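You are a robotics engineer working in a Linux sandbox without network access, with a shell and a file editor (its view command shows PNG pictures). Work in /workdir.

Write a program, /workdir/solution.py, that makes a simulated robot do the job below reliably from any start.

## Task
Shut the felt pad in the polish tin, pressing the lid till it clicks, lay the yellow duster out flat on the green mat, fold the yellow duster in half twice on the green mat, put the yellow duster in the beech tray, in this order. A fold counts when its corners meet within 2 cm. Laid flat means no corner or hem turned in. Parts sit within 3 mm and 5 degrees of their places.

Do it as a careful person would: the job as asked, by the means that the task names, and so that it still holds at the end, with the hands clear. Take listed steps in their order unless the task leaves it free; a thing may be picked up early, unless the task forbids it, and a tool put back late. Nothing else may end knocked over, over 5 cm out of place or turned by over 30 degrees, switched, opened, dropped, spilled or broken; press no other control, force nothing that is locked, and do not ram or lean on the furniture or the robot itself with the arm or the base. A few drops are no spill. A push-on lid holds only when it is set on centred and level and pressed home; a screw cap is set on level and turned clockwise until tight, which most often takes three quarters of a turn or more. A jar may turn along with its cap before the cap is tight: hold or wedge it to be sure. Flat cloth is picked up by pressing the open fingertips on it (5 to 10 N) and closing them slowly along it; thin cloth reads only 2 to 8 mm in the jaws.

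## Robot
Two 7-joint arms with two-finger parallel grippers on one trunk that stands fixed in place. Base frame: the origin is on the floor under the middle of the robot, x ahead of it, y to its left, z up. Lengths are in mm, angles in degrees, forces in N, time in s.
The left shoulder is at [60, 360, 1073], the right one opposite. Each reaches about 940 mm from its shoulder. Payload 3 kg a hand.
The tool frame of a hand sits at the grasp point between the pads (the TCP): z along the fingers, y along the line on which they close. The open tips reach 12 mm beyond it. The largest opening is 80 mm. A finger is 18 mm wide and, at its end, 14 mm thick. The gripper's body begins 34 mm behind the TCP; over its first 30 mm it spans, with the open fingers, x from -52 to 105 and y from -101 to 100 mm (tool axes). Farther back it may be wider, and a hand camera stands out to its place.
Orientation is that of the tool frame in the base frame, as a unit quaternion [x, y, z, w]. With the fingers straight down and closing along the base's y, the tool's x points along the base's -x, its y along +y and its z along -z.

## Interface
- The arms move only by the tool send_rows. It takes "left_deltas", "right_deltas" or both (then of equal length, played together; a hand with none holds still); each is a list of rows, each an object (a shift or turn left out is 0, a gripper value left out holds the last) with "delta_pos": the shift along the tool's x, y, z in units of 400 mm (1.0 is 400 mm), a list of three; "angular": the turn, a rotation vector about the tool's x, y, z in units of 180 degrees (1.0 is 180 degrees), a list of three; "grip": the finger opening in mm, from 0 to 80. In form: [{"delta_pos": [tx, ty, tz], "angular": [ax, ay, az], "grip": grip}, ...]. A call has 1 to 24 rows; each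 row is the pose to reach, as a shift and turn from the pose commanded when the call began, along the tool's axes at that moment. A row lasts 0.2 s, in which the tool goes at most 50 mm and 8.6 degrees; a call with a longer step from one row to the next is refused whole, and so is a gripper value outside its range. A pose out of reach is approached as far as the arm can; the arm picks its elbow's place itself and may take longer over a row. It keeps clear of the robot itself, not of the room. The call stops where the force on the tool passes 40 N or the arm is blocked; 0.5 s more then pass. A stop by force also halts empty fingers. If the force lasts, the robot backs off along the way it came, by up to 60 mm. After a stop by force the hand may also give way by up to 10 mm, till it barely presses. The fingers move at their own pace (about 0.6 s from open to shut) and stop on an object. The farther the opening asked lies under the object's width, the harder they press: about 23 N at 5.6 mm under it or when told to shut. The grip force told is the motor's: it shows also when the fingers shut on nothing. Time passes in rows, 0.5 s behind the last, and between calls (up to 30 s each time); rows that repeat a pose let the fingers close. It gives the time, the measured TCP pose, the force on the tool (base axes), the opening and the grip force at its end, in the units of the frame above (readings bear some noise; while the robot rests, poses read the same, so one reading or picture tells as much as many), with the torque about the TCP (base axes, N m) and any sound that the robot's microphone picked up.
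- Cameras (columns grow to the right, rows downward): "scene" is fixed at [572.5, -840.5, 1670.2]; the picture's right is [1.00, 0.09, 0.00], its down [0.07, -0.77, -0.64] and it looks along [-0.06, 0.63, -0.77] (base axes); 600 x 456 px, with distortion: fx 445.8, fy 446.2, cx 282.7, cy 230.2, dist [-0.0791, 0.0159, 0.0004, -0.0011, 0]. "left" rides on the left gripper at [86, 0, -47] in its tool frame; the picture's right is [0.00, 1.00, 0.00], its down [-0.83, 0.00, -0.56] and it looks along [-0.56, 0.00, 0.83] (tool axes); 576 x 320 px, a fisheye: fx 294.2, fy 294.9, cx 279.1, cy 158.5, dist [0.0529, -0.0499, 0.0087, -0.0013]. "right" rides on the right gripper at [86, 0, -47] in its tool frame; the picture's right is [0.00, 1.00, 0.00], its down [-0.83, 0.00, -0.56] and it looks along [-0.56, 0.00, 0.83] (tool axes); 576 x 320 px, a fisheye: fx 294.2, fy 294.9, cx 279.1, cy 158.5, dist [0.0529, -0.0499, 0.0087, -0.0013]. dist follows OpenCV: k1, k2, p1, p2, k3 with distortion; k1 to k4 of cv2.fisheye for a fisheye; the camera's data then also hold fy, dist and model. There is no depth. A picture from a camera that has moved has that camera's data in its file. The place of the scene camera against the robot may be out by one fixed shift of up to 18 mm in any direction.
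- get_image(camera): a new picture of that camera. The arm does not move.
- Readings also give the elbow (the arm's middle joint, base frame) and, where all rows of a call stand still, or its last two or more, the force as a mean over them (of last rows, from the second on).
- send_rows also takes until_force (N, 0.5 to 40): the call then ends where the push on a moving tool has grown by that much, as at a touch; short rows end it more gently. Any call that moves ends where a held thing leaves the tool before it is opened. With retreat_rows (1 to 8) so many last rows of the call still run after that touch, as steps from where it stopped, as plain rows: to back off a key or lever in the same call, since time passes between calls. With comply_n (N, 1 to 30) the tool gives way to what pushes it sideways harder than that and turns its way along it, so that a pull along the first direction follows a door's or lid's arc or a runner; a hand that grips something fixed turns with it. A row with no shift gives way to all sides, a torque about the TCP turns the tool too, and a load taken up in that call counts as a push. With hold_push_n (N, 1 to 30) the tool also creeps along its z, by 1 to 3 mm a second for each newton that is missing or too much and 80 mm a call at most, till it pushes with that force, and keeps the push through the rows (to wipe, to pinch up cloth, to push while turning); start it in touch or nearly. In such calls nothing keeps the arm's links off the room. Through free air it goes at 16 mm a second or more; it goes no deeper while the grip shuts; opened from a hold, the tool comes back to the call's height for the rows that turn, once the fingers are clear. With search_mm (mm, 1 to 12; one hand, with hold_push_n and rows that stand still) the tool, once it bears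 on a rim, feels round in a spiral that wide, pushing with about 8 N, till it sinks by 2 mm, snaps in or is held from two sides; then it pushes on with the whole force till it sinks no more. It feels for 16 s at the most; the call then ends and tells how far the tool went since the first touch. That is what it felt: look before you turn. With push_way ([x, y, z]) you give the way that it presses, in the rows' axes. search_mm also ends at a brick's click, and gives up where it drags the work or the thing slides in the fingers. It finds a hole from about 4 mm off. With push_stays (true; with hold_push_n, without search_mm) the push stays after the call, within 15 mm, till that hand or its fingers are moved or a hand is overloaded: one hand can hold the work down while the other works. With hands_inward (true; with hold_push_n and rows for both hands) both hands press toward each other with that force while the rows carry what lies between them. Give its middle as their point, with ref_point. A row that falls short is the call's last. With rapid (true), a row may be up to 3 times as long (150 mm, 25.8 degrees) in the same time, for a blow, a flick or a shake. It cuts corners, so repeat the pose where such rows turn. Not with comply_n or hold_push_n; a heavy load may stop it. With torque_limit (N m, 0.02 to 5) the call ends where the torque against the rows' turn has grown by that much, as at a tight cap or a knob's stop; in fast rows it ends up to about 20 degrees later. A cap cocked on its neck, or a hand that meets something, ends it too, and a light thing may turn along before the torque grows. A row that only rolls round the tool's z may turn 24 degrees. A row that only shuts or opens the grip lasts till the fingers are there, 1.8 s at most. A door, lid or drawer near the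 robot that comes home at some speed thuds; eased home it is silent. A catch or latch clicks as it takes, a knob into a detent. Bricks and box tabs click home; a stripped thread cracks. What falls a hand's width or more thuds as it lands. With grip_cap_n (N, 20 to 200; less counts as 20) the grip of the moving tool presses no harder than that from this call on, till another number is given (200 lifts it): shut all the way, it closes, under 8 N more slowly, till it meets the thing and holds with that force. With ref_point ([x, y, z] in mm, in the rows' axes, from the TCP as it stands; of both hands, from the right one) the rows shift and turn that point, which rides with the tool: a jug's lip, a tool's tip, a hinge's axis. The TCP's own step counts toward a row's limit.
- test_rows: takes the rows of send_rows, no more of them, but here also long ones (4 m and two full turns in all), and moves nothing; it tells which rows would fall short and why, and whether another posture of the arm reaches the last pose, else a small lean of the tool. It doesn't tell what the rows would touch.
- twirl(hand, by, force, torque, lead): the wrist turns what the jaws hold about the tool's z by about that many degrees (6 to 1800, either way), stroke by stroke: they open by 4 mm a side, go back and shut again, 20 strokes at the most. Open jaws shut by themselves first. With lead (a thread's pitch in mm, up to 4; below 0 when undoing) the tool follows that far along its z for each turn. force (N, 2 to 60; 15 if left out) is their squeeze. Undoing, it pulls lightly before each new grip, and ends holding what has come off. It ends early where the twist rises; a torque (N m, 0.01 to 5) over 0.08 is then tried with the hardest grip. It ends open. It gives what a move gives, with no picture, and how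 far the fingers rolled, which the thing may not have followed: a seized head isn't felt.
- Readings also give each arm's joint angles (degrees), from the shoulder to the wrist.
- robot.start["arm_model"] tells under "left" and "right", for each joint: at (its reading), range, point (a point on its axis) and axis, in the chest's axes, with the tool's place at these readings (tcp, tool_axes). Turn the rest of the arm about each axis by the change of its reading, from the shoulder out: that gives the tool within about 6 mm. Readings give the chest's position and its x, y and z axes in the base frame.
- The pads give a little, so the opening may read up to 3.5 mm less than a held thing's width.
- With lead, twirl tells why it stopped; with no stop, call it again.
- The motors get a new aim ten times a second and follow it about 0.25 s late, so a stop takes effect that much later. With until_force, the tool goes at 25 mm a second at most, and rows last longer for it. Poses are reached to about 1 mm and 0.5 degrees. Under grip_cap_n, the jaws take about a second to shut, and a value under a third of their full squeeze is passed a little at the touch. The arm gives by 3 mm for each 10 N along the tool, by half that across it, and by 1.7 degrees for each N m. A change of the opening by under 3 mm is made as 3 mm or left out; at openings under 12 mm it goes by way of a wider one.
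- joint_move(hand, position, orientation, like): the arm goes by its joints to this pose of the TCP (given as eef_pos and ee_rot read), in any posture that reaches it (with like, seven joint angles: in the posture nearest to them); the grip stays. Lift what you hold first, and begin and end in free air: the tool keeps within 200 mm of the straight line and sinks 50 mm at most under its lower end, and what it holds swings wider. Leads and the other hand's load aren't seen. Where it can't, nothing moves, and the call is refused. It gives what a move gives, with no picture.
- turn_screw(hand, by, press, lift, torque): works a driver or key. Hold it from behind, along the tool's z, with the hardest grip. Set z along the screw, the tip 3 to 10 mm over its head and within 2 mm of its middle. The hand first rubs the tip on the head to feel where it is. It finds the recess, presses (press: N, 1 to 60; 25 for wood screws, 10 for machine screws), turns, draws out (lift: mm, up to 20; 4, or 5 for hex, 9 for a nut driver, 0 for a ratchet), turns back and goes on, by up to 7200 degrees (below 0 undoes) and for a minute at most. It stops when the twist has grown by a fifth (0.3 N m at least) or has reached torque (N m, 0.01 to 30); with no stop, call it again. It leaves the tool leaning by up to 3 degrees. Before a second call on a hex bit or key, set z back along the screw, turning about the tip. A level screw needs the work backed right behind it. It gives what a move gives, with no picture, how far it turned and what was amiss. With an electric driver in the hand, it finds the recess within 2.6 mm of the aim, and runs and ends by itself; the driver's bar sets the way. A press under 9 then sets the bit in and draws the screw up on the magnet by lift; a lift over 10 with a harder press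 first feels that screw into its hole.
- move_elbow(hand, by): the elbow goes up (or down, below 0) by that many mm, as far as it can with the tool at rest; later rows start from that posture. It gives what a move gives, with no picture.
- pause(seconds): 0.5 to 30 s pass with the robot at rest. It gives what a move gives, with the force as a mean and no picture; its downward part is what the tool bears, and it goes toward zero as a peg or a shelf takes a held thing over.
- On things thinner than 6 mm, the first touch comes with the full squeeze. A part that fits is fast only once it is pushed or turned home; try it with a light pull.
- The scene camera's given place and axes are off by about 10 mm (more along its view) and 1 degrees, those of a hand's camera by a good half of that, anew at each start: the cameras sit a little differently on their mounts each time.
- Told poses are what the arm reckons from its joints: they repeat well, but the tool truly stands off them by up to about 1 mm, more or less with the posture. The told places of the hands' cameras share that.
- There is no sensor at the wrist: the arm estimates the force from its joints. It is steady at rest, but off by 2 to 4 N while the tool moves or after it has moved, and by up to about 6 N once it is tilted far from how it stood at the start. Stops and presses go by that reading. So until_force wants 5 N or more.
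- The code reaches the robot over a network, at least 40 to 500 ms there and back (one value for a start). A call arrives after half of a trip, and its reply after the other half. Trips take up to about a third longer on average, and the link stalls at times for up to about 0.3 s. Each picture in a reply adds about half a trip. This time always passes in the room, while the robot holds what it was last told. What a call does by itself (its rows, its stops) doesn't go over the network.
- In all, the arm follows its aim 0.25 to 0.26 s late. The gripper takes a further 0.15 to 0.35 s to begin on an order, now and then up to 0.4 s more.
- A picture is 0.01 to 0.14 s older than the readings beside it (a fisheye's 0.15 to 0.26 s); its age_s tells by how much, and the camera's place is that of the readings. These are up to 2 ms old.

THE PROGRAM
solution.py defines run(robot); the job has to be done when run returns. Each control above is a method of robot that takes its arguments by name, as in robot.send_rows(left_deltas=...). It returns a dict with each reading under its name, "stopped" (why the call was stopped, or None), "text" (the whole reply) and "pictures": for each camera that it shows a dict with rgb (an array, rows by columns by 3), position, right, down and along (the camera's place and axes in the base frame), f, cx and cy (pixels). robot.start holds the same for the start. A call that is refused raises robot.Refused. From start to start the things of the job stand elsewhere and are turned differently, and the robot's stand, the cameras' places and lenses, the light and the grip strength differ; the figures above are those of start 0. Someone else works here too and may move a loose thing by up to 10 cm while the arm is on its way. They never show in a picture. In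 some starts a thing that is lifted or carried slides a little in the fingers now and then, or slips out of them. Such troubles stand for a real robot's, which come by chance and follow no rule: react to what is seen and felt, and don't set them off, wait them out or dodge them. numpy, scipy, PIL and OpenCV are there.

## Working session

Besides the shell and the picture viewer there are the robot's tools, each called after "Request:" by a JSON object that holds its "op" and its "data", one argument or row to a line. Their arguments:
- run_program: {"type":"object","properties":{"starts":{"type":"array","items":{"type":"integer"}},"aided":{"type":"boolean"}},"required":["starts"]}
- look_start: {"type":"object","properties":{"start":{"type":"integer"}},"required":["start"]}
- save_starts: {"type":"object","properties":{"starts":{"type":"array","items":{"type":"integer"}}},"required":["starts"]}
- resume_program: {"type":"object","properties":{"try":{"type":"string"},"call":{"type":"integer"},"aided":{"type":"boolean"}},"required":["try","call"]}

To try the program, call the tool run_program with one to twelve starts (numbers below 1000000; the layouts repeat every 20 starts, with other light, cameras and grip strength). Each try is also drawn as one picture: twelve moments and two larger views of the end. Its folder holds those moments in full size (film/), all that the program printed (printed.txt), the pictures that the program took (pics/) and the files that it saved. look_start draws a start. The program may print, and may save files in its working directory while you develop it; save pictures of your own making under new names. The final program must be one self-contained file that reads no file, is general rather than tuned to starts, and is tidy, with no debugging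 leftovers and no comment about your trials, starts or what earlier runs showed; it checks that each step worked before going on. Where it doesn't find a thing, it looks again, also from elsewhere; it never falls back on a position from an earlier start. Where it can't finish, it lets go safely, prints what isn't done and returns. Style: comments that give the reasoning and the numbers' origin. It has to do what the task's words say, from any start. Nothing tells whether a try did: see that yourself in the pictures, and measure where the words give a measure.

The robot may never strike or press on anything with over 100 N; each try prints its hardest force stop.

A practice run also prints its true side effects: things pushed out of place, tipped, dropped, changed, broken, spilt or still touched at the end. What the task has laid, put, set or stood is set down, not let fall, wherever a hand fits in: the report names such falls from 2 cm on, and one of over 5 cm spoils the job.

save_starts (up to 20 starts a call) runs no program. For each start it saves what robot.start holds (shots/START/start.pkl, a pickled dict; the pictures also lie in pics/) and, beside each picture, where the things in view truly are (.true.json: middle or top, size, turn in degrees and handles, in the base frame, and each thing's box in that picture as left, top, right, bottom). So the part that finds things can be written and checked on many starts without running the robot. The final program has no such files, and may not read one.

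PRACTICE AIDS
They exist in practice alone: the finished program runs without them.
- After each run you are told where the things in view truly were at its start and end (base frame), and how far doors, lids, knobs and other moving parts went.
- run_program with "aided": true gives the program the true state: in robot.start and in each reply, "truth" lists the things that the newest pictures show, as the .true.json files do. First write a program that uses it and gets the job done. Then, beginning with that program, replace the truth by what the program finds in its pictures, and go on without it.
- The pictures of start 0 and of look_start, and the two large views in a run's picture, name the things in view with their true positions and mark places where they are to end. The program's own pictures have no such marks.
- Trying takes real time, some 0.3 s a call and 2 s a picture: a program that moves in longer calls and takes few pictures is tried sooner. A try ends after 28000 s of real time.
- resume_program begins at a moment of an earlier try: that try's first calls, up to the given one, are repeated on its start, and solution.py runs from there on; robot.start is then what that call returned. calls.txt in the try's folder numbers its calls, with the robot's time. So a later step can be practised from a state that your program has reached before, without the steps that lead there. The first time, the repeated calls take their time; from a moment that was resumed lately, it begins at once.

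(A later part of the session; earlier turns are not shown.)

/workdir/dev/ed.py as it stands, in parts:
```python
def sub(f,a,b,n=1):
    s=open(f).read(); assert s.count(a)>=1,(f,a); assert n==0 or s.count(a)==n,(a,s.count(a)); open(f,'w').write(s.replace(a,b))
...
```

```bash
cd /workdir && cat fin/d_job.py
```

```text
# ---------------------------------------------------------------- planning

class Grasp(NamedTuple):
    """How a round thing is taken: height of the TCP above the bench, jaw opening before, grip force."""
    high: float
    opening: float
    force: float


# The pad is held by its upper edge so that it hangs into the tin while the tips stay above the rim.
# The lid is held with the tips 4 mm above its skirt's edge.
GRASPS = {'pad': Grasp(22.5, 56, 20), 'lid': Grasp(16, 74, 40), 'tin': Grasp(34, 74, 40)}
CARRY = BENCH + 78                 # a held pad passes 15 mm over the tin's rim, and has not far to fall


def plan_grasp(place, grasp, lean, others, tray, yaw_now, spare):
    """The reachable aim at a round thing that keeps fingers and palm clearest of its neighbours, or None."""
    fingers = [(x, side * (grasp.opening / 2 + y), TIP) for x in (-9, 9) for y in (0, FINGER) for side in (-1, 1)]
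    palm = [(x, y, -34) for x in (-52, 0, 52, 105) for y in (-100, -50, 0, 50, 100)]
    choices = []
    for yaw in bearing(place - shoulder('right')) + np.arange(20, 201, 10):      # within the last joint's range
        aim = Aim(place + (BENCH + grasp.high) * Z, yaw, pitch=lean)
        if spare_reach('right', aim) > spare:
            room = min(min([max(tray.gap(p), p[2] - BENCH - TRAY_HIGH)] +
                           [max(length(flat(p) - other) - LID_RADIUS, p[2] - BENCH - high) for other, high in others])
                       for p in aim.at + aim.turn().apply(fingers + palm))
            choices.append((abs(yaw - yaw_now) / 100 - min(room, 8), aim))
    return min(choices, key=lambda choice: choice[0], default=(None, None))[1]


def tray_at(x, y, angle):
    return Box((x, y), angle, TRAY_SIDE, TRAY_SIDE)


def right_of(tray, limit):
    """Poses of the tray that lie just to the right of y = limit."""
    return [tray_at(tray.centre[0] + forward, limit - tray_at(0, 0, angle).corners()[:, 1].max(), angle)
            for angle in (tray.angle, tray.angle / 2, 0) for forward in range(-30, 201, 10)]


def plan_tray_route(tray, ends, tin):
    """The stops of the shortest way, straight or round a corner, to slide the tray past the tin to one of the ends, or None."""
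    routes = []
    for end in ends:
        for route in ([end], [tray_at(end.centre[0], tray.centre[1], end.angle), end],
                      [tray_at(tray.centre[0], end.centre[1], tray.angle), end]):
            legs = list(zip([tray] + route, route))
            gap = min(a.toward(b, share).gap(tin) - LID_RADIUS for a, b in legs for share in np.linspace(0.1, 1, 10))
            cost = sum(length(b.centre - a.centre) + abs(b.angle - a.angle) + 30 for a, b in legs)
            if gap > 8:
                routes.append((cost + 20 * max(0, 20 - gap), route))
    return min(routes, key=lambda route: route[0], default=(None, None))[1]


def is_flat(outline, leeway):
    """With 3 mm of leeway the duster is taut and square. Even with 9 mm, a hem turned in by 15 mm shortens a side too much."""
    corners = corners_of(outline)
    sides = np.linalg.norm(corners - np.roll(corners, 1, axis=0), axis=1)
    diagonals = np.linalg.norm(corners[:2] - corners[2:], axis=1)
    return sides.min() > CLOTH - 4 - leeway and diagonals.min() > CLOTH * 2 ** 0.5 - 2 - leeway \
        and np.ptp(diagonals) < 5 + leeway and area(outline) > 0.95 * CLOTH ** 2


def is_even(outline, half):
    """Whether the corners of a fold meet. A side whose ends miss by 20 mm is 10 mm longer than `half`."""
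    box = Box.around(outline)
    along, across = np.array([box.along, box.across]) @ (outline - box.centre).T
    return all(abs(np.ptp(along[side * across > box.wide / 2 - 30]) - half) < 10 for side in (-1, 1))


def upright(hand, at, turned=0.0, grip=None):
    """Fingers straight down and closing along x, with the camera on the outer side, away from the other hand."""
    return Aim(at, turned - 90 * SIDE[hand], grip=grip)


def other(hand):
    return HANDS[hand == 'left']


# ---------------------------------------------------------------- the job

ON_CLOTH = BENCH + TIP + 3         # TCP height at which upright fingertips just meet the cloth


class Job:
    def __init__(self, robot):
        self.arms = Arms(robot)
        self.white, self.mount = {}, dict.fromkeys(HANDS, np.zeros(6))
        self.mat = self.edge = self.tray = self.lane = self.hem_line = self.outline = None
        self.places = {}           # where the pad, the lid and the tin were last seen
        self.held = self.width = None      # the aim at which the round thing in the right hand was taken, and its reading
        self.tray_moves, self.tray_way_home, self.tin_home = [], [], None

    # ------------------------------------------------------------ looking

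    def look(self, hand):
        shot = self.arms.shot(hand)
        if hand not in self.white:
            self.white[hand] = bench_white(shot['rgb'])
        return Picture(shot, self.white[hand], self.mount[hand])

    def view(self, hand, aim):
        """A picture from the aim, or from as near to it as the arm gets."""
        aim = within_reach(hand, aim)
        self.stand_aside(other(hand), aim.at)
        self.arms.fly(hand, aim, 10)
        return self.look(hand)

    def stand_aside(self, hand, place):
        """Keep a hand out of the way, and out of the picture, of the other one when that goes to the place."""
        if SIDE[hand] * (self.arms.pose(hand).at - place)[1] < 370:
            self.arms.fly(hand, Aim(np.array([480, place[1] + 400 * SIDE[hand], BENCH + 270]), -60 * SIDE[hand]), 20)

    def search(self, what, hand, aims, finder):
        """Look from one place after another until the finder has the thing."""
        for aim in aims:
            found = finder(self.view(hand, aim))
            if found is not None:
                return found
        raise Unfinished(f'{what} is nowhere to be seen')

    def overhead(self, place, yaw, pitch=20):
        """From 370 mm up and pitched by 20 degrees, a camera sees 195 mm to either side of the TCP past the fingers."""
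        return [Aim(flat(place) + [dx, dy, BENCH + 370], yaw + turn, pitch=pitch, grip=80)
                for dx, dy, turn in ((0, 0, 0), (0, -70, 0), (0, 70, 0), (-70, 0, -np.sign(yaw) * 60), (70, 0, 0))]

    def survey(self):
        """Find the mat, calibrate both cameras on it, and find the bench's near edge."""
        for shift in (0, 100 * Y, -100 * X - 100 * Y):
            self.arms.move({hand: Aim(np.array([560, 280 * SIDE[hand], BENCH + 390]) + shift, 0, pitch=30, grip=80)
                            for hand in HANDS}, within=20)
            pictures = [(hand, self.look(hand)) for hand in HANDS]
            mat = find_mat([picture for _, picture in pictures], 550 * X, 450)
            if mat is None:
                continue
            for hand in HANDS:
                for forward, high, yaw, pitch in ((0, 300, 80, 20), (170, 160, 0, 20), (-130, 160, 0, 20),
                                                  (-150, 150, -90, 10), (0, 370, -90, 20)):
                    aim = Aim(mat.centre + [forward, 0, BENCH + high], yaw * SIDE[hand], pitch=pitch)
                    pictures.append((hand, self.view(hand, aim)))
            mount, self.mat, miss = calibrate(pictures, mat)
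            self.edge = find_bench_edge([picture for _, picture in pictures], self.mat)
            if miss < 0.6 and self.edge is not None:
                self.mount = mount
                return
        raise Unfinished('the mat and the edge of the bench could not be made out')

    def see_tray(self):
        near = self.tray.centre if self.tray else self.mat.centre + [-50, -280, 0]
        self.tray = self.search('the tray', 'right', self.overhead(near, 0), lambda picture: find_tray(picture, near))
        return self.tray

    def see_board(self):
        near = self.mat.centre + [40, 240, 0]
        return self.search('the board', 'left', self.overhead(near, -90), lambda picture: find_board(picture, near))

    def see_duster(self, near, high=2.0):
        """The whole outline of the duster, seen by whichever hand gets above it."""
        for _ in range(4):
            # Near the trunk the arms are cramped, and the pictures are wide enough along x.
            spot = np.array([max(near[0], self.mat.centre[0] - 60), near[1], 0])
            hand = 'left' if spare_reach('left', self.overhead(spot, -90)[0]) > 25 else 'right'

            def finder(picture):
                outline = find_duster(picture, near, high)
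                return None if outline is None else (outline, picture)
            outline, picture = self.search('the duster', hand, self.overhead(spot, -90 * SIDE[hand]), finder)
            near = Box.around(outline).centre
            if picture.in_plain_view(near + (outline - near) * 1.04 + (BENCH + high) * Z):
                break
        self.outline = outline
        return outline

    # ------------------------------------------------------------ the tin

    def seek(self, name):
        """Find a round thing anywhere on the right part of the bench."""
        aims = [Aim(self.mat.centre + [dx, dy, BENCH + 340], yaw, pitch=10)
                for dx, dy, yaw in ((110, -320, 0), (150, -330, 90), (150, -150, 45), (-30, -300, 0))]
        self.places[name.split()[-1]] = self.search(
            f'the {name}', 'right', aims, lambda picture: find_round(picture, name, self.mat.centre + [150, -300, 0], 340))

    def grasp_at(self, key, place, grasp, lean, spare=12):
        others = [(spot, SHUT_HIGH if name == 'tin' else PAD_HIGH) for name, spot in self.places.items() if name != key]
        return plan_grasp(place, grasp, lean, others, self.tray, self.arms.pose('right').yaw, spare)

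    def travel(self, aim):
        """To a place among the small things, at a height that clears them all."""
        self.arms.rise('right', CARRY)
        self.arms.move({'right': aim._replace(at=flat(aim.at) + CARRY * Z)}, step=30)

    def close_look(self, aim):
        """From 40 mm behind the place, it shows in the middle of the picture and clear of what the hand holds."""
        self.travel(within_reach('right', aim._replace(at=flat(aim.at) + 40 * heading(aim.yaw) + CARRY * Z)))
        return self.look('right')

    def approach(self, name, grasp, target=None):
        """The aim at a round thing, once a close look finds it where it was last seen. It may get moved meanwhile.

        Far things need the hand to lean outward, and what is taken with a lean is level only at that lean."""
        key = name.split()[-1]
        for _ in range(6):
            leans = [self.held.pitch] if self.held else (0, 10, 20, 30)
            plans = (self.grasp_at(key, self.places[key], grasp, lean) for lean in leans
                     if target is None or self.grasp_at(key, target, grasp, lean))
            aim = next(filter(None, plans), None)
            if aim is None:
                raise Unfinished(f'the {name} is out of reach')
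            found = find_round(self.close_look(aim), name, self.places[key], 120)
            if found is None:
                self.seek(name)
                continue
            moved, self.places[key] = length(found - self.places[key]), found
            if moved < 6:
                return aim._replace(at=found + aim.at[2] * Z)
        raise Unfinished(f'the {name} does not stay in one place')

    def take(self, name, target):
        """Take hold of a round thing, in a way that also reaches the target."""
        grasp = GRASPS[name.split()[-1]]
        self.arms.grip(['right'], grasp.opening)
        aim = self.approach(name, grasp, target)
        self.travel(aim)
        self.arms.move({'right': aim.shifted(32 * Z)}, within=0.8)
        if self.arms.feel({'right': aim}, 10):
            raise Unfinished(f'a finger landed on the {name}')
        self.arms.grip(['right'], 0, grasp.force)
        if abs(self.arms.opening('right') + 1.5 - 2 * ROUND[name].radius) > 5:      # the pads give a little
            raise Unfinished(f'the {name} is not in the jaws')
        self.held, self.width = aim, self.arms.opening('right')

    def holds(self):
        return self.held is not None and self.arms.opening('right') > self.width - 4

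    def bring(self, name, aim):
        """Carry what is held to above the aim, and make sure that it has not slipped out."""
        self.travel(aim)
        if not self.holds():
            raise Unfinished(f'the {name} slipped from the hand')

    def release(self):
        self.held = None
        self.arms.grip(['right'], min(80, self.arms.opening('right') + 16))
        self.arms.rise('right', CARRY)

    def set_down(self, aim):
        self.travel(aim)
        self.arms.move({'right': aim.shifted(36 * Z)})         # there may be a tin hanging from a lid
        self.arms.feel({'right': aim.shifted(-2 * Z)})
        self.release()

    def free_right_hand(self):
        """What is still held goes back to where it was taken."""
        if self.holds():
            self.set_down(self.held)
        else:
            self.release()

    def draw_closer(self, key):
        """A thing at the very end of the arm's reach is gripped by its near half, leaning steeply, and slid nearer."""
        place, grasp = self.places[key], Grasp(19, GRASPS[key].opening + 6, 20)      # the tips' lowest edge 4 mm over the bench
        out = unit(place - shoulder('right'))
        aim = next(filter(None, (self.grasp_at(key, place - short * out, grasp, 44, -3) for short in range(0, 17, 2))), None)
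        if aim is None:
            raise Unfinished(f'the {key} is out of reach')
        self.arms.grip(['right'], grasp.opening)
        self.travel(aim)
        self.arms.feel({'right': aim}, 10)
        self.arms.grip(['right'], 0, grasp.force)
        self.arms.move({'right': aim.shifted(-45 * out)}, step=10)
        self.places[key] = place - 45 * out
        self.release()

    def start_over(self):
        self.free_right_hand()
        for key, place in self.places.items():
            if self.grasp_at(key, place, GRASPS['lid'], 30) is None:
                self.draw_closer(key)

    def persist(self, step, tidy, tries=4):
        """Try a step again after what went wrong has been tidied up."""
        for attempt in range(tries):
            try:
                return step()
            except Unfinished as trouble:
                if attempt == tries - 1:
                    raise
                print(f'Trying again: {trouble}.')
                tidy()

    def put_pad_in_tin(self):
        self.see_tray()
        for name in ('empty tin', 'pad', 'lid'):
            self.seek(name)
        self.persist(self.try_pad, self.start_over)
        del self.places['pad']

    def try_pad(self):
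        self.take('pad', self.places['tin'])
        aim = self.approach('empty tin', Grasp(TIN_HIGH + TIP, 40, 0))
        # The jaws are wider than the mouth: stop with the tips' lowest edge 2 mm over the rim, 11 mm above the wax.
        aim = aim.shifted((2 + TIP * (np.cos(np.radians(aim.pitch)) - 1) + 9 * np.sin(np.radians(aim.pitch))) * Z)
< truncated lines 303-560 >
...p(overhang + farther, 10, 22), 0
            else:
                # Pulled by its leading part, the cloth stays taut and its layers together.
                lead = np.sign(jut - overhang) * max(0, box.long / 2 - 95)
                start = upright('left', box.centre + lead * box.along + (ON_CLOTH + high - 3) * Z, box.angle, 80 if box.long > 200 else 60)
                place, slides = np.array([box.centre[0] + jut - overhang, self.hem_line, 0]), slides + 1
                self.slide('left', start, upright('left', place + lead * X))
            self.see_duster(place, high)
        raise Unfinished('all layers of the duster could not be hooked')

    # ------------------------------------------------------------ the duster

    def fetch_duster(self):
        """The duster lies in a Z-shaped pleat along the board. Drag it onto the mat and turn it across the lane."""
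        board = self.see_board()
        strip = Box.around(self.see_duster(board.centre + 50 * Y, BOARD_HIGH + 2))
        # Both fingertips, 47 mm from the TCP, are to bear on the board, and on the pleat where it has three layers.
        spots = [(abs(along) + 3 * abs(across - 12), strip.centre + along * strip.along + across * strip.across)
                 for along in range(-110, 111, 5) for across in range(-15, 21, 5)]
        spots = [(cost + 20 * max(0, 10 + max(board.gap(spot + end * strip.along) for end in (-47, 47))), spot) for cost, spot in spots]
        spot = min(spots, key=lambda choice: choice[0])[1]
        self.land({'left': upright('left', spot + (ON_CLOTH + BOARD_HIGH + 1) * Z, strip.angle, 80)})
        brink = upright('left', spot - (BOARD[1] / 2 + 22 + (spot - board.centre) @ board.across) * board.across, board.angle)
        self.press(['left'], 5, {'left': brink})
        self.arms.move({'left': brink.shifted((ON_CLOTH + 2) * Z)}, step=5, within=5)
        self.press(['left'], 5, {'left': brink.shifted(-60 * board.across)})
        self.press(['left'], 5, {'left': upright('left', self.lane + [(spot - strip.centre) @ strip.along, -30, 0])})
        self.arms.lift(['left'], 60)
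        strip = Box.around(self.see_duster(self.lane, 6))
        if self.mat.gap(strip.centre) > -60:
            raise Unfinished('the duster did not come off the board')
        self.push_board()

        # The pleat's upper hem faces left. A quarter turn makes it face away from the robot, with the lower
        # hem, which runs 9.5 degrees off the outline, square to the lane at the mat's near side.
        goal = self.lane - 140 * X
        for attempt in range(3):
            if attempt and length(strip.centre - goal) < 10 and abs(strip.angle + 99.5) < 3:
                break
            halfway = [] if attempt else [upright('left', self.lane, (strip.angle - 99.5) / 2).shifted(-12 * X)]
            self.slide('left', upright('left', strip.centre + 12 * strip.across + (ON_CLOTH + 1) * Z, strip.angle, 80),
                       *halfway, upright('left', goal + 12 * X, -99.5))
            strip = Box.around(self.see_duster(goal, 6), -100)
        return strip

    def lay_flat(self):
        strip = self.fetch_duster()
        for attempt in range(5):
            try:
                if attempt:
                    self.lay_again(attempt == 1 and area(self.outline) < 0.7 * CLOTH ** 2)
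                else:
                    self.open_pleat(strip)
            except Stopped as trouble:
                print(f'Going on from how the duster lies: {trouble}.')
                self.let_go()
            if self.smooth():
                return
        raise Unfinished('the duster does not lie flat')

    def along_hem(self, x, high, roll=0):
        """Both hands on a hem that runs across the lane, x beyond its middle. They hold 30 mm inside the corners, with 4 mm of slack."""
        return {hand: upright(hand, self.lane + [x, 120 * SIDE[hand], ON_CLOTH + high], grip=0)._replace(roll=roll * SIDE[hand])
                for hand in HANDS}

    def lay_hem(self, side, *way):
        """Carry the hem along the way and lay it on the mat's far (1) or near (-1) side.

        The fingers come down pointing outward, and the hem with them, so that it does not land under the cloth.
        They straighten as they sink, which keeps the low end of the palm 14 mm over the bench."""
        self.arms.move(*way, self.along_hem(67 * side, 80, 25 * side), self.along_hem(114 * side, 35, 32 * side), step=30, within=10)
        self.arms.move(self.along_hem(113 * side, 24, 32 * side), self.along_hem(111 * side, 10, 24 * side),
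                       self.along_hem(109 * side, 8), step=8, turn=5, within=8)
        self.spread()

    def open_pleat(self, strip):
        """Pinch the top layer 30 mm inside both ends of its hem, and carry that hem over in an arc."""
        # Places on the pleat are measured from the end of its lower hem, along that hem and across it.
        origin = strip.centre - 125 * strip.along - 51 * strip.across
        along, across = heading(strip.angle + 9.5), heading(strip.angle + 99.5)
        aims = {hand: upright(hand, origin + s * along + t * across + (ON_CLOTH + 1) * Z, bearing(across), 38)
                for hand, (s, t) in zip(HANDS, ((-8, 36), (232, 24)))}
        self.pinch(aims, 'the top layer of the duster')
        self.lay_hem(1, {hand: aim.shifted(29 * X - 4 * Y + 74 * Z)._replace(grip=0) for hand, aim in aims.items()},
                     self.along_hem(-18, 115, 10))

    def lay_again(self, still_pleated):
        """What is turned in or pleated falls open when the duster hangs from the two corners of a hem that lies free."""
        corners = corners_of(self.outline)
        if still_pleated:
            # Only the right hand pinches over three layers. If it got them all, the left hem is the free one.
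            side, left, right = -1, 2, 3
        else:
            # A corner that is turned in lies nearest to the middle; the hem across from it is taken.
            worst = np.argmin(np.linalg.norm(corners - Box.around(self.outline).centre, axis=1))
            side, left, right = (1, 2, 1) if worst in (0, 3) else (-1, 3, 0)
        hem = unit(corners[left] - corners[right])
        aims = {hand: upright(hand, corners[end] + 29 * (side * left_of(hem) - SIDE[hand] * hem) + ON_CLOTH * Z, bearing(hem) - 90, 38)
                for hand, end in zip(HANDS, (left, right))}
        if still_pleated:          # turned any other way, the left hand would gather the fold beside it too
            aims['left'] = self.along_hem(105, 0)['left']._replace(grip=38)
        self.pinch(aims, 'a hem of the duster')
        # 265 mm of cloth hang from the hands, so it has to touch down that far from where the hem will land.
        start = next(x for x in range(170, 0, -5) if all(spare_reach(*item) > 8 for item in self.along_hem(-x * side, 285).items()))
        self.arms.move({hand: aim.shifted(200 * Z)._replace(grip=0) for hand, aim in aims.items()},
                       self.along_hem(0, 320), self.along_hem(-start * side, 285), step=20, within=10)
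        self.arms.rest(2)          # until it has stopped swinging
        self.arms.move(self.along_hem((12 - start) * side, 255), self.along_hem(-60 * side, 205), step=10, within=10)
        self.lay_hem(side, self.along_hem(10 * side, 150, 10 * side))

    def smooth(self):
        """Shut fingertips draw opposite corners to their places on the mat, one diagonal after the other.

        They aim 4 mm too far, and slip by that once the diagonal is taut. Returns whether the duster lies flat;
        what is turned in is only dragged along."""
        square = Box(self.lane, 0, CLOTH + 6, CLOTH + 6).corners()
        for stroke in range(9):
            outline = self.see_duster(self.lane)
            corners, blunt = corners_of(outline), blunt_corners(outline)
            if not blunt and is_flat(outline, np.clip(stroke + 1, 3, 9)) and max(map(self.mat.gap, corners)) < -2:
                return True
            # Ripples take up to a fifth of the area, and a stroke along each diagonal draws most of them out.
            if area(outline) < (0.7 if stroke < 2 else 0.9) * CLOTH ** 2 or blunt and stroke > 2 or stroke == 8:
                return False
            ends = {'left': 3, 'right': 1} if stroke % 2 else {'left': 2, 'right': 0}
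            way = unit(corners[ends['left']] - corners[ends['right']])
            aims = {hand: upright(hand, corners[end] - 32 * SIDE[hand] * way + ON_CLOTH * Z, grip=0) for hand, end in ends.items()}
            self.land(aims)
            self.press(HANDS, 5, {hand: aims[hand].shifted(square[end] - corners[end]) for hand, end in ends.items()}, step=4)
            self.arms.lift(HANDS, 60)

    def fold_once(self):
        """Lifted by its middle line the duster hangs in two equal halves. Laid down in a drag, they stay so."""
        corners = corners_of(self.outline)
        # The half that ends on top comes out 8 mm longer unless the pinch is 4 mm beyond the middle.
        middles = {'left': corners[2:].mean(axis=0) + 4 * X, 'right': corners[:2].mean(axis=0) + 4 * X}
        way = unit(middles['left'] - middles['right'])
        self.pinch({hand: upright(hand, middle - 22 * SIDE[hand] * way + (ON_CLOTH - 1) * Z, bearing(way) - 90, 44)
                    for hand, middle in middles.items()}, 'the middle of the duster')
        half = length(middles['left'] - middles['right']) / 2 - 22

        def stage(x, high, grip=0):
            return {hand: upright(hand, self.lane + [x, half * SIDE[hand], BENCH + high], grip=grip) for hand in HANDS}

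        far = next(x for x in range(175, 0, -5) if all(spare_reach(*item) > 8 for item in stage(x, 175).items()))
        self.arms.move(stage((corners.mean(axis=0) - self.lane)[0], 190), stage(far, 175), step=25, within=10)
        if min(map(self.arms.opening, HANDS)) < 0.8:
            raise Unfinished('the duster slipped from a hand')
        self.arms.move(stage(80, 132), stage(-45, 35), stage(-75, 20), step=20, within=10)
        self.arms.move(stage(-80, 22, 30), stage(-85, 30, 30), stage(-90, 70, 30), step=10, within=10)
        if not is_even(self.see_duster(self.lane, 4), CLOTH / 2 + 1):
            raise Unfinished('the corners of the first fold do not meet')

    def fold_twice(self):
        """Turn the half-folded duster end on to the robot, hook both layers of its near end and carry them over."""
        self.turn_duster('left', 90, Box.around(self.outline).centre[0], 4)
        ys, jut = self.take_hems('left', 4)
        _, far_folded, far_open, _ = corners_of(self.outline)
        far = (far_open[0] + far_folded[0]) / 2
        skew = far_open[1] - 10 - ys['left']           # the loose corners stand 10 mm out from the left hand's line

        def stage(x, high, roll, grip=0):
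            return {hand: self.hem_aim(hand, x, y + 2.5 * SIDE[hand] + skew, high, roll, grip) for hand, y in ys.items()}

        # The fingers roll over with the hems, which then end 17 mm beyond the TCP and as much again as they jutted out.
        end = far - 17 - jut
        self.arms.move(stage(far - 160, 120, 0), stage(far - 90, 100, -10),
                       stage(end - 8, 55, -20), stage(end, 30, -20), step=20, within=2)
        self.arms.move(stage(end + 7, 32, -20, 20), stage(end + 22, 45, -20, 30), stage(end + 35, 90, -15, 30), step=10, within=10)
        # The outer layer's way round the others makes an even packet 5 mm longer than half the duster.
        if not is_even(self.see_duster(np.array([far - CLOTH / 4, self.hem_line, 0]), 6), CLOTH / 2 + 5):
            raise Unfinished('the corners of the second fold do not meet')

    def put_in_tray(self):
        """Hook the packet by both ends of its four hems, so that no corner can droop, and lay it into the tray in a drag."""
        self.turn_duster('right', 180, self.edge + 130, 6)
        over, self.tray_way_home = self.tray_moves
        self.slide_tray(over)
        ys, _ = self.take_hems('right', 6)
        tray, middle = self.tray, Box.around(self.outline).centre[1]

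        def stage(x, y, high, roll=0, grip=0):
            """The middle of the hems at x and y, and so high above the bench."""
            return {hand: self.hem_aim(hand, x, y + ys[hand] - middle + 1.5 * SIDE[hand], high, roll, grip) for hand in HANDS}

        x, y, _ = tray.centre
        self.arms.move(stage(self.edge + 100, middle, 160), stage(self.edge + 130, middle, 210), stage(x + 95, y, 210), step=20, within=10)
        if min(map(self.arms.opening, HANDS)) < 1:
            raise Unfinished('the duster slipped from a hand')
        # The fold touches down just inside the far wall. The slope is gentle enough to keep the layers taut.
        self.arms.move(stage(x + 95, y, 162), stage(x + 62, y, 140), stage(x + 16, y, 95, 10),
                       stage(x - 25, y, 50, 20), stage(x - 47, y, 30, 20), step=12, within=10)
        self.arms.move(stage(x - 52, y, 34, 20, 24), stage(x - 62, y, 50, 20, 34), stage(x - 55, y, 80, 10, 34), step=10, within=10)
        self.arms.move(stage(x + 40, y + 40, 160, 0, 34), step=20, within=20)
        packet = Box.around(self.see_duster(tray.centre, TRAY_FLOOR + 6))
        if max(abs(packet.long - CLOTH / 2), abs(packet.wide - CLOTH / 2)) > 28 or max(map(tray.gap, packet.corners())) > 0:
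            raise Unfinished('the duster does not lie folded within the tray')

    # ------------------------------------------------------------ ending

    def let_go(self):
        """Set down what is held, cloth included, and clear the hands."""
        if self.held:
            self.free_right_hand()
        holding = [hand for hand in HANDS if 0.8 < self.arms.opening(hand) < 10]
        if holding:
            self.arms.move({hand: self.arms.pose(hand).shifted(-max(0, self.arms.pose(hand).at[2] - BENCH - 45) * Z)
                            for hand in holding}, step=15, within=20)
        self.arms.grip(HANDS, 40)
        for hand in HANDS:
            self.arms.rise(hand, BENCH + 140)


def run(robot):
    job = Job(robot)
    steps = [('find the mat', job.survey), ('put the pad in the tin', job.put_pad_in_tin), ('shut the tin', job.shut_tin),
             ('clear the mat', job.make_room), ('lay the duster flat', job.lay_flat), ('fold it once', job.fold_once),
             ('fold it again', job.fold_twice), ('put it in the tray', job.put_in_tray),
             ('put back what was moved aside', job.put_back)]
    for index, (_, step) in enumerate(steps):
        try:
            step()
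        except (Unfinished, robot.Refused) as trouble:
            print(f'Stopped: {trouble}. Not done: ' + ', '.join(name for name, _ in steps[index:]) + '.')
            try:
                job.let_go()
                job.put_back()
            except (Unfinished, robot.Refused) as trouble:
                print(f'Could not tidy up: {trouble}.')
            return
    print('Done.')
```

```bash
cd /workdir && sed -n 300,562p fin/d_job.py
```

```text
        aim = self.approach('empty tin', Grasp(TIN_HIGH + TIP, 40, 0))
        # The jaws are wider than the mouth: stop with the tips' lowest edge 2 mm over the rim, 11 mm above the wax.
        aim = aim.shifted((2 + TIP * (np.cos(np.radians(aim.pitch)) - 1) + 9 * np.sin(np.radians(aim.pitch))) * Z)
        self.bring('pad', aim)
        self.arms.move({'right': aim.shifted(16 * Z)}, within=0.8)
        bumped = self.arms.feel({'right': aim}, 8)
        centre, share = fit_rings(self.look('right'), self.places['tin'], TIN_WALL)
        if bumped and self.arms.pose('right').at[2] > aim.at[2] + 4 or share < 0.4 or length(centre - flat(aim.at)) > 4:
            raise Unfinished('the pad does not hang in the tin')
        self.release()
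        if find_round(self.close_look(aim), 'filled tin', centre, 40) is None:
            raise Unfinished('the pad is not in the tin')

    def shut_tin(self):
        self.persist(self.try_lid, self.start_over)
        del self.places['lid']

    def try_lid(self):
        self.take('lid', self.places['tin'])
        aim = self.approach('filled tin', GRASPS['lid']._replace(high=GRASPS['lid'].high + SHUT_HIGH - LID_HIGH))
        self.bring('lid', aim)
        self.arms.move({'right': aim.shifted(17 * Z)}, within=0.5)           # the lid goes 11 mm over the neck
        self.arms.heard = ''
        if not self.arms.feel({'right': aim.shifted(-8 * Z)}, 6):
            raise Unfinished('the lid met no tin')
        for force in (20, 30):     # push fits take up to 30 N, but so near the force limit the lid's jolt can trip it
            pose = self.arms.pose('right')
            self.arms.play([{'right': pose}] * 10, hold_push_n=force, push_way=list(pose.turn().inv().apply(-Z)))
            if 'snap' in self.arms.heard or 'click' in self.arms.heard:
                break
        else:
            raise Unfinished('the lid did not click')
        self.release()
        found = find_round(self.close_look(aim), 'shut tin', self.places['tin'], 40)
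        if found is None:
            self.seek('shut tin')
        else:
            self.places['tin'] = found

    # ------------------------------------------------------------ making room

    def carry_tin(self, place):
        def step():
            self.take('shut tin', place)
            self.set_down(self.grasp_at('tin', place, GRASPS['tin'], self.held.pitch))
            self.places['tin'] = place
        self.persist(step, self.start_over)

    def slide_tray(self, route):
        """By its left wall, without lifting it."""
        def on_wall(tray, high=23):
            return Aim(tray.centre + (TRAY_SIDE - TRAY_WALL) / 2 * tray.across + (BENCH + high) * Z, tray.angle)

        def step():
            tray = self.see_tray()
            self.stand_aside('left', on_wall(route[-1]).at)
            self.arms.move({'right': on_wall(tray, 100)._replace(grip=26)}, {'right': on_wall(tray, 45)}, within=1.5)
            if self.arms.feel({'right': on_wall(tray)}, 10):
                raise Unfinished('a finger landed on the tray')
            self.arms.grip(['right'], 0)
            if self.arms.opening('right') < 3:
                raise Unfinished("the tray's wall is not in the jaws")
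            self.arms.move(*({'right': on_wall(stop)} for stop in route), step=20, turn=4)
            self.tray = route[-1]
            self.release()
            if length(self.see_tray().centre - route[-1].centre) > 12:
                raise Unfinished('the tray did not follow the hand')
        self.persist(step, self.release, 3)

    def plan_tray_moves(self, home, tin):
        """Routes of the tray out of the lane, from there to where both hands reach into it, and home again, or None.

        That berth is 32 mm to the right of the folded duster. It keeps 37 mm from the bench's edge, where the camera
        of a hand that hooks the duster comes down low; nearer than x = 470 the right elbow would fold up fully."""
        berths = [tray_at(max(self.edge + 155, 470) + forward, self.hem_line - 230, 0) for forward in (30, 20, 10, 0)]
        berth = next((berth for berth in berths if berth.gap(tin) > LID_RADIUS + 15), berths[-1])
        limit = self.lane[1] - 190
        out = plan_tray_route(home, right_of(home, limit), tin) if home.corners()[:, 1].max() > limit + 3 else []
        if out is None:
            return None
        over, back = (plan_tray_route(start, [berth], tin) for start in (([home] + out)[-1], home))
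        return over and back and (out, over, back[-2::-1] + [home])

    def make_room(self):
        """Board and tray overlap the mat. Choose a lane for the duster between them and clear its right side.

        The duster sweeps 175 mm to either side of the lane. Within these bounds of the lane it lies wholly
        on the mat, and the board need never be pushed by more than the 5 cm that are allowed."""
        board = self.see_board()
        self.lane = self.mat.centre + np.clip(board.corners()[:, 1].min() - self.mat.centre[1] - 175, -30, 15) * Y
        # A wrist gets stuck within 230 mm of its shoulder, so hems are hooked as near the robot's middle as lane and mat allow.
        self.hem_line = np.clip(20, self.lane[1] - 25, min(self.lane[1] + 85, self.mat.centre[1] + 115))
        tray, tin = self.see_tray(), self.places['tin']
        swept = Box(self.lane, 0, 350, 330)
        for spot in [tin] + [tin + far * heading(way) for far in range(20, 201, 20) for way in (-90, -45, 0)]:
            clear = swept.gap(spot) > LID_RADIUS and (spot is tin or (
                tray.gap(spot) > 60 and self.grasp_at('tin', spot, GRASPS['tin'], 0) and spot[1] > self.mat.centre[1] - 460))
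            moves = clear and self.plan_tray_moves(tray, spot)
            if moves:
                break
        else:
            raise Unfinished('there is no room for the duster')
        out, *self.tray_moves = moves
        if spot is not tin:
            self.tin_home = tin
            self.carry_tin(spot)
        if out:
            self.tray_way_home = out[-2::-1] + [tray]
            self.slide_tray(out)

    def put_back(self):
        if self.tray_way_home:
            route, self.tray_way_home = self.tray_way_home, []
            self.slide_tray(route)
        if self.tin_home is not None:
            place, self.tin_home = self.tin_home, None
            self.carry_tin(place)

    def push_board(self):
        """Nudge the board's nearer end out of the lane with shut fingers. It mostly turns, so its middle moves little."""
        board = self.see_board()
        need = self.lane[1] + 175 - board.corners()[:, 1].min()
        if need > 5:
            along = -np.sign(board.angle) * (140 if abs(board.angle) > 8 else 60)
            spot = board.centre - BOARD[1] / 2 * board.across + along * board.along + (BENCH + TIP + 7) * Z
            start = Aim(spot - 30 * board.across, board.angle - 180, pitch=20, grip=0)     # leaning, to reach a far end
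            # The corner moves a sixth more than the spot that is pushed.
            end = start._replace(at=spot + (0.85 * need - FINGER) * board.across)
            self.arms.move({'left': start.shifted(90 * Z)}, {'left': start})
            self.arms.move({'left': end}, step=10)
            self.arms.move({'left': end.shifted(-10 * board.across)}, {'left': end.shifted(100 * Z - 10 * board.across)})

    # ------------------------------------------------------------ handling cloth

    def land(self, aims):
        """Set the fingertips on the cloth."""
        for hand in set(HANDS) - set(aims):
            self.stand_aside(hand, aims[other(hand)].at)
        self.arms.move({hand: aim.shifted(110 * Z) for hand, aim in aims.items()},
                       {hand: aim.shifted(30 * Z) for hand, aim in aims.items()}, within=2)
        self.arms.move(aims, step=10, within=5)

    def press(self, hands, force, *stages, step=25.0, grips=(None,) * 3):
        """Press with that force: first on the spot, through the given openings, then along the level stages."""
        poses = {hand: self.arms.pose(hand) for hand in hands}
        rows = [{hand: pose._replace(grip=grip) for hand, pose in poses.items()} for grip in grips]
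        level = [{hand: aim._replace(at=flat(aim.at) + poses[hand].at[2] * Z) for hand, aim in stage.items()} for stage in stages]
        if level:
            rows += self.arms.rows(level, step, 7.5)
        # If the push overshoots and ends the call, what is left undone shows in the jaws or in the next picture.
        if not self.arms.play(rows[:24], hold_push_n=force) and len(rows) > 24:
            self.press(hands, force, stages[-1], step=step, grips=(None,))

    def slide(self, hand, start, *ends):
        """Two fingertips pressed on the cloth drag it along, and turn it, without creasing it."""
        self.land({hand: start})
        for end in ends:
            self.press([hand], 5, {hand: end})
        self.arms.lift([hand], 60)

    def pinch(self, aims, what):
        """Gather a ridge under each hand, first with the least force that does, so as to leave lower layers alone."""
        for force in (5, 7, 7, 8):
            self.land(aims)
            self.press(HANDS, force, grips=(None, None, None, 0))
            self.arms.play([{hand: self.arms.pose(hand).shifted(2 * Z)._replace(grip=0) for hand in HANDS}] * 2)
            if min(map(self.arms.opening, HANDS)) > 1:
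                return
            self.spread()
        raise Unfinished(f'{what} could not be pinched')

    def spread(self):
        """Opening under pressure flattens the pinched ridges."""
        self.press(HANDS, 6, grips=(0,) * 6 + (46, 46))
        self.arms.lift(HANDS, 50)

    def hem_aim(self, hand, x, y, high, roll, grip):
        """A hand that holds hems beside the other one; a positive roll points its fingers away from the robot.

        The wrists lean apart by 20 degrees in all for the hands to fit side by side; the more cramped one leans less."""
        lean = 10.2 + SIDE[hand] * (1.8 - np.clip(self.hem_line / 10, -4, 4))
        return upright(hand, np.array([x, y, BENCH + high]), grip=grip)._replace(roll=roll * SIDE[hand], pitch=-lean)

    def hook(self, ys, layers):
        """Lift all layers by their hems, which jut out over the bench's edge; a pinch from above gets the top one only.

        The fingers lean by 20 degrees toward the bench, as far as the arms go so near the trunk. The outer
        one dips under the overhang, comes up along the edge, and stays put while the inner one shuts on it.
        It rises as soon as it meets the hems, since they stick to its pad and would be bent under by a level push.
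        Returns 0 if all layers came along. If not, they are laid back, and it returns how much farther they should jut out."""
        def stage(x, z, opening=76, grip=None, roll=20):
            """The outer fingertip x inside the edge and z above the bench."""
            aims = {}
            for hand, y in ys.items():
                aim = self.hem_aim(hand, self.edge + x, y, z, roll, opening if grip is None else grip)
                aims[hand] = aim.shifted(aim.turn().apply([0, SIDE[hand] * opening / 2, -TIP]))
            return aims

        # The elbows swing out while the hands are well apart, and once more when they have come together.
        for place in ([170, 150, 260], [125, 40, 220]):
            for hand, y in ys.items():
                ready = upright(hand, np.array([self.edge, y, BENCH]) + place * np.array([1, SIDE[hand], 1]))
                self.arms.fly(hand, ready, 20)
                self.arms.swing(hand, ready)
        self.arms.move(stage(45, 70))
        self.arms.move(stage(-29, 25), stage(-29, -15), step=20, within=1)
        self.arms.move(stage(-10, -15), step=4, within=5)
        self.arms.move(stage(-2.5, -5), stage(3, 4), stage(9, 11), step=3, within=5)
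        self.arms.play([stage(9, 11, opening) for opening in np.linspace(76, 13, 12)] + [stage(9, 11, 4, 0)] * 3, grip_cap_n=40)
        self.arms.grip(HANDS, 0)
        lifting = [stage(9, 11, 4, 0), stage(28, 48, 4, 0), stage(92, 100, 4, 0, 10)]
        # A layer reads a little over 1 mm; a drooping hem that stands crosswise between the pads reads 13 mm.
        crosswise = max(map(self.arms.opening, ys)) > 9
        if min(map(self.arms.opening, ys)) > 0.9 * layers and not crosswise:
            self.arms.move(*lifting, step=12, within=10)
            # One layer that is doubled reads like two, but the missed one then still lies at the edge, in view of
            # the lifted hands. The short packet of four layers hangs across that view.
            if layers > 2 or all(self.look(hand).shows('yellow', plane([self.edge + 12, y], 12, BENCH + 3, 2.0)).mean() < 0.15
                                 for hand, y in ys.items()):
                return 0
            self.arms.move(*lifting[::-1], step=12, within=5)
        self.arms.play([stage(9, 11, opening) for opening in np.linspace(13, 76, 12)])
        self.arms.move(stage(-20, 11), step=6, within=10)
        self.arms.move(stage(-20, 50), stage(45, 90), stage(110, 130, roll=0), within=10)
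        return -4 if crosswise else 3

    def turn_duster(self, hand, turn, x, high):
        """Turn the folded duster anticlockwise where it has most room, then slide it to x on the line for hooking."""
        box, goal = Box.around(self.outline, -turn), np.array([x, self.hem_line, 0])
        pivot = np.array([box.centre[0], self.lane[1] - 8, 0])
        ahead = turn - 90                      # a half turn is shared between both ends of the wrist's range
        start = upright(hand, box.centre + (ON_CLOTH + high - 3) * Z, box.angle + ahead, 80 if box.long > 200 else 60)
        self.slide(hand, start, start._replace(at=pivot), upright(hand, pivot, ahead), upright(hand, goal, ahead))
        self.see_duster(goal, high)

    def take_hems(self, loose, high):
        """Draw the folded duster over the bench's near edge and hook it. Its loose corners are on the side `loose`.

        The hands hold 18 mm inside those corners, and as near the other side as leaves them room, 105 mm apart.
        Returns the hands' y, and how far it jutted out."""
        asides = {hand: SIDE[hand] * (58 if hand == loose else 47) for hand in HANDS}

        def ends():
            box = Box.around(self.outline)
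            rim = self.outline - box.centre
            line = (rim @ box.along)[abs(rim @ box.across - asides[loose]) < 8]
            return box, line.min(), line.max()

        _, near, far = ends()
        span, slides, overhang = far - near, 0, FINGER         # hems that jut out much farther than that droop
        for _ in range(10):
            # A hem that droops looks shorter from above than it is; the far end then tells the truth.
            box, near, far = ends()
            jut = self.edge - box.centre[0] - min(near, far - span)
            # Slack in the cloth swallows small slides, so each further one has more leeway.
            if abs(jut - overhang) < 2 + slides and abs(box.centre[1] - self.hem_line) < 15 and abs(box.angle) < 2 + slides / 2:
                ys = {hand: box.centre[1] + aside for hand, aside in asides.items()}
                farther = self.hook(ys, 2 if span > 0.75 * CLOTH else 4)
                if not farther:
                    return ys, jut
                place, overhang, slides = box.centre, np.clip(overhang + farther, 10, 22), 0
            else:
                # Pulled by its leading part, the cloth stays taut and its layers together.
```

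View /workdir/viz/a.png

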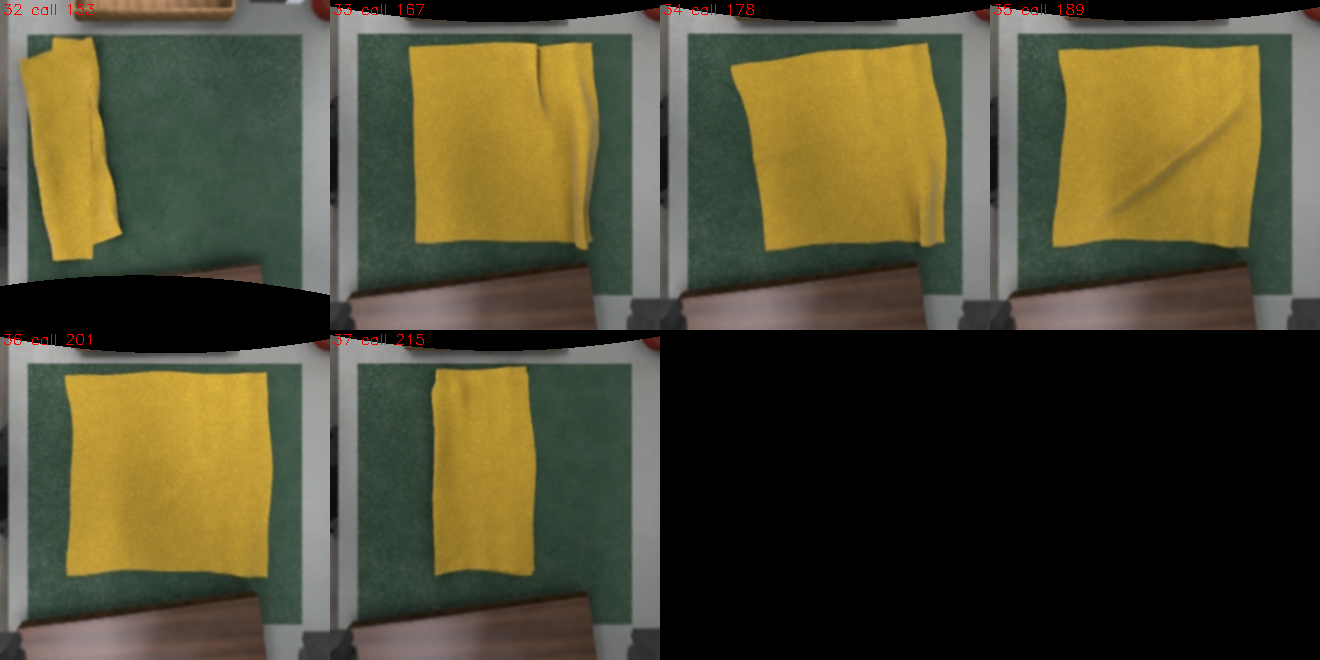

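```bash
cd /workdir && python - <<'E'
exec(open('/workdir/dev/ed.py').read())
sub(J, '''    """Whether the corners of a fold meet. A side whose ends miss by 20 mm is 10 mm longer than `half`."""''',
'''    """Whether the corners of a fold meet. A side whose ends miss by 20 mm is 10 mm longer than `half`.

    A ripple left by a pinch shortens a side without parting its corners; only a second crease takes as much as 25 mm."""''')
sub(J, '''    return all(abs(np.ptp(along[side * across > box.wide / 2 - 30]) - half) < 10 for side in (-1, 1))''',
'''    return all(-25 < np.ptp(along[side * across > box.wide / 2 - 30]) - half < 10 for side in (-1, 1))''')
E
sh dev/mk.sh fin/a_head.py fin/b_robot.py fin/c_vision.py fin/d_job.py; sed -n 62,74p fin/d_job.py; python -c "import ast;ast.parse(open('solution.py').read())"; cp solution.py final_v093.py
```

```text
def is_even(outline, half):
    """Whether the corners of a fold meet. A side whose ends miss by 20 mm is 10 mm longer than `half`.

    A ripple left by a pinch shortens a side without parting its corners; only a second crease takes as much as 25 mm."""
    box = Box.around(outline)
    along, across = np.array([box.along, box.across]) @ (outline - box.centre).T
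    return all(-25 < np.ptp(along[side * across > box.wide / 2 - 30]) - half < 10 for side in (-1, 1))


def upright(hand, at, turned=0.0, grip=None):
    """Fingers straight down and closing along x, with the camera on the outer side, away from the other hand."""
```

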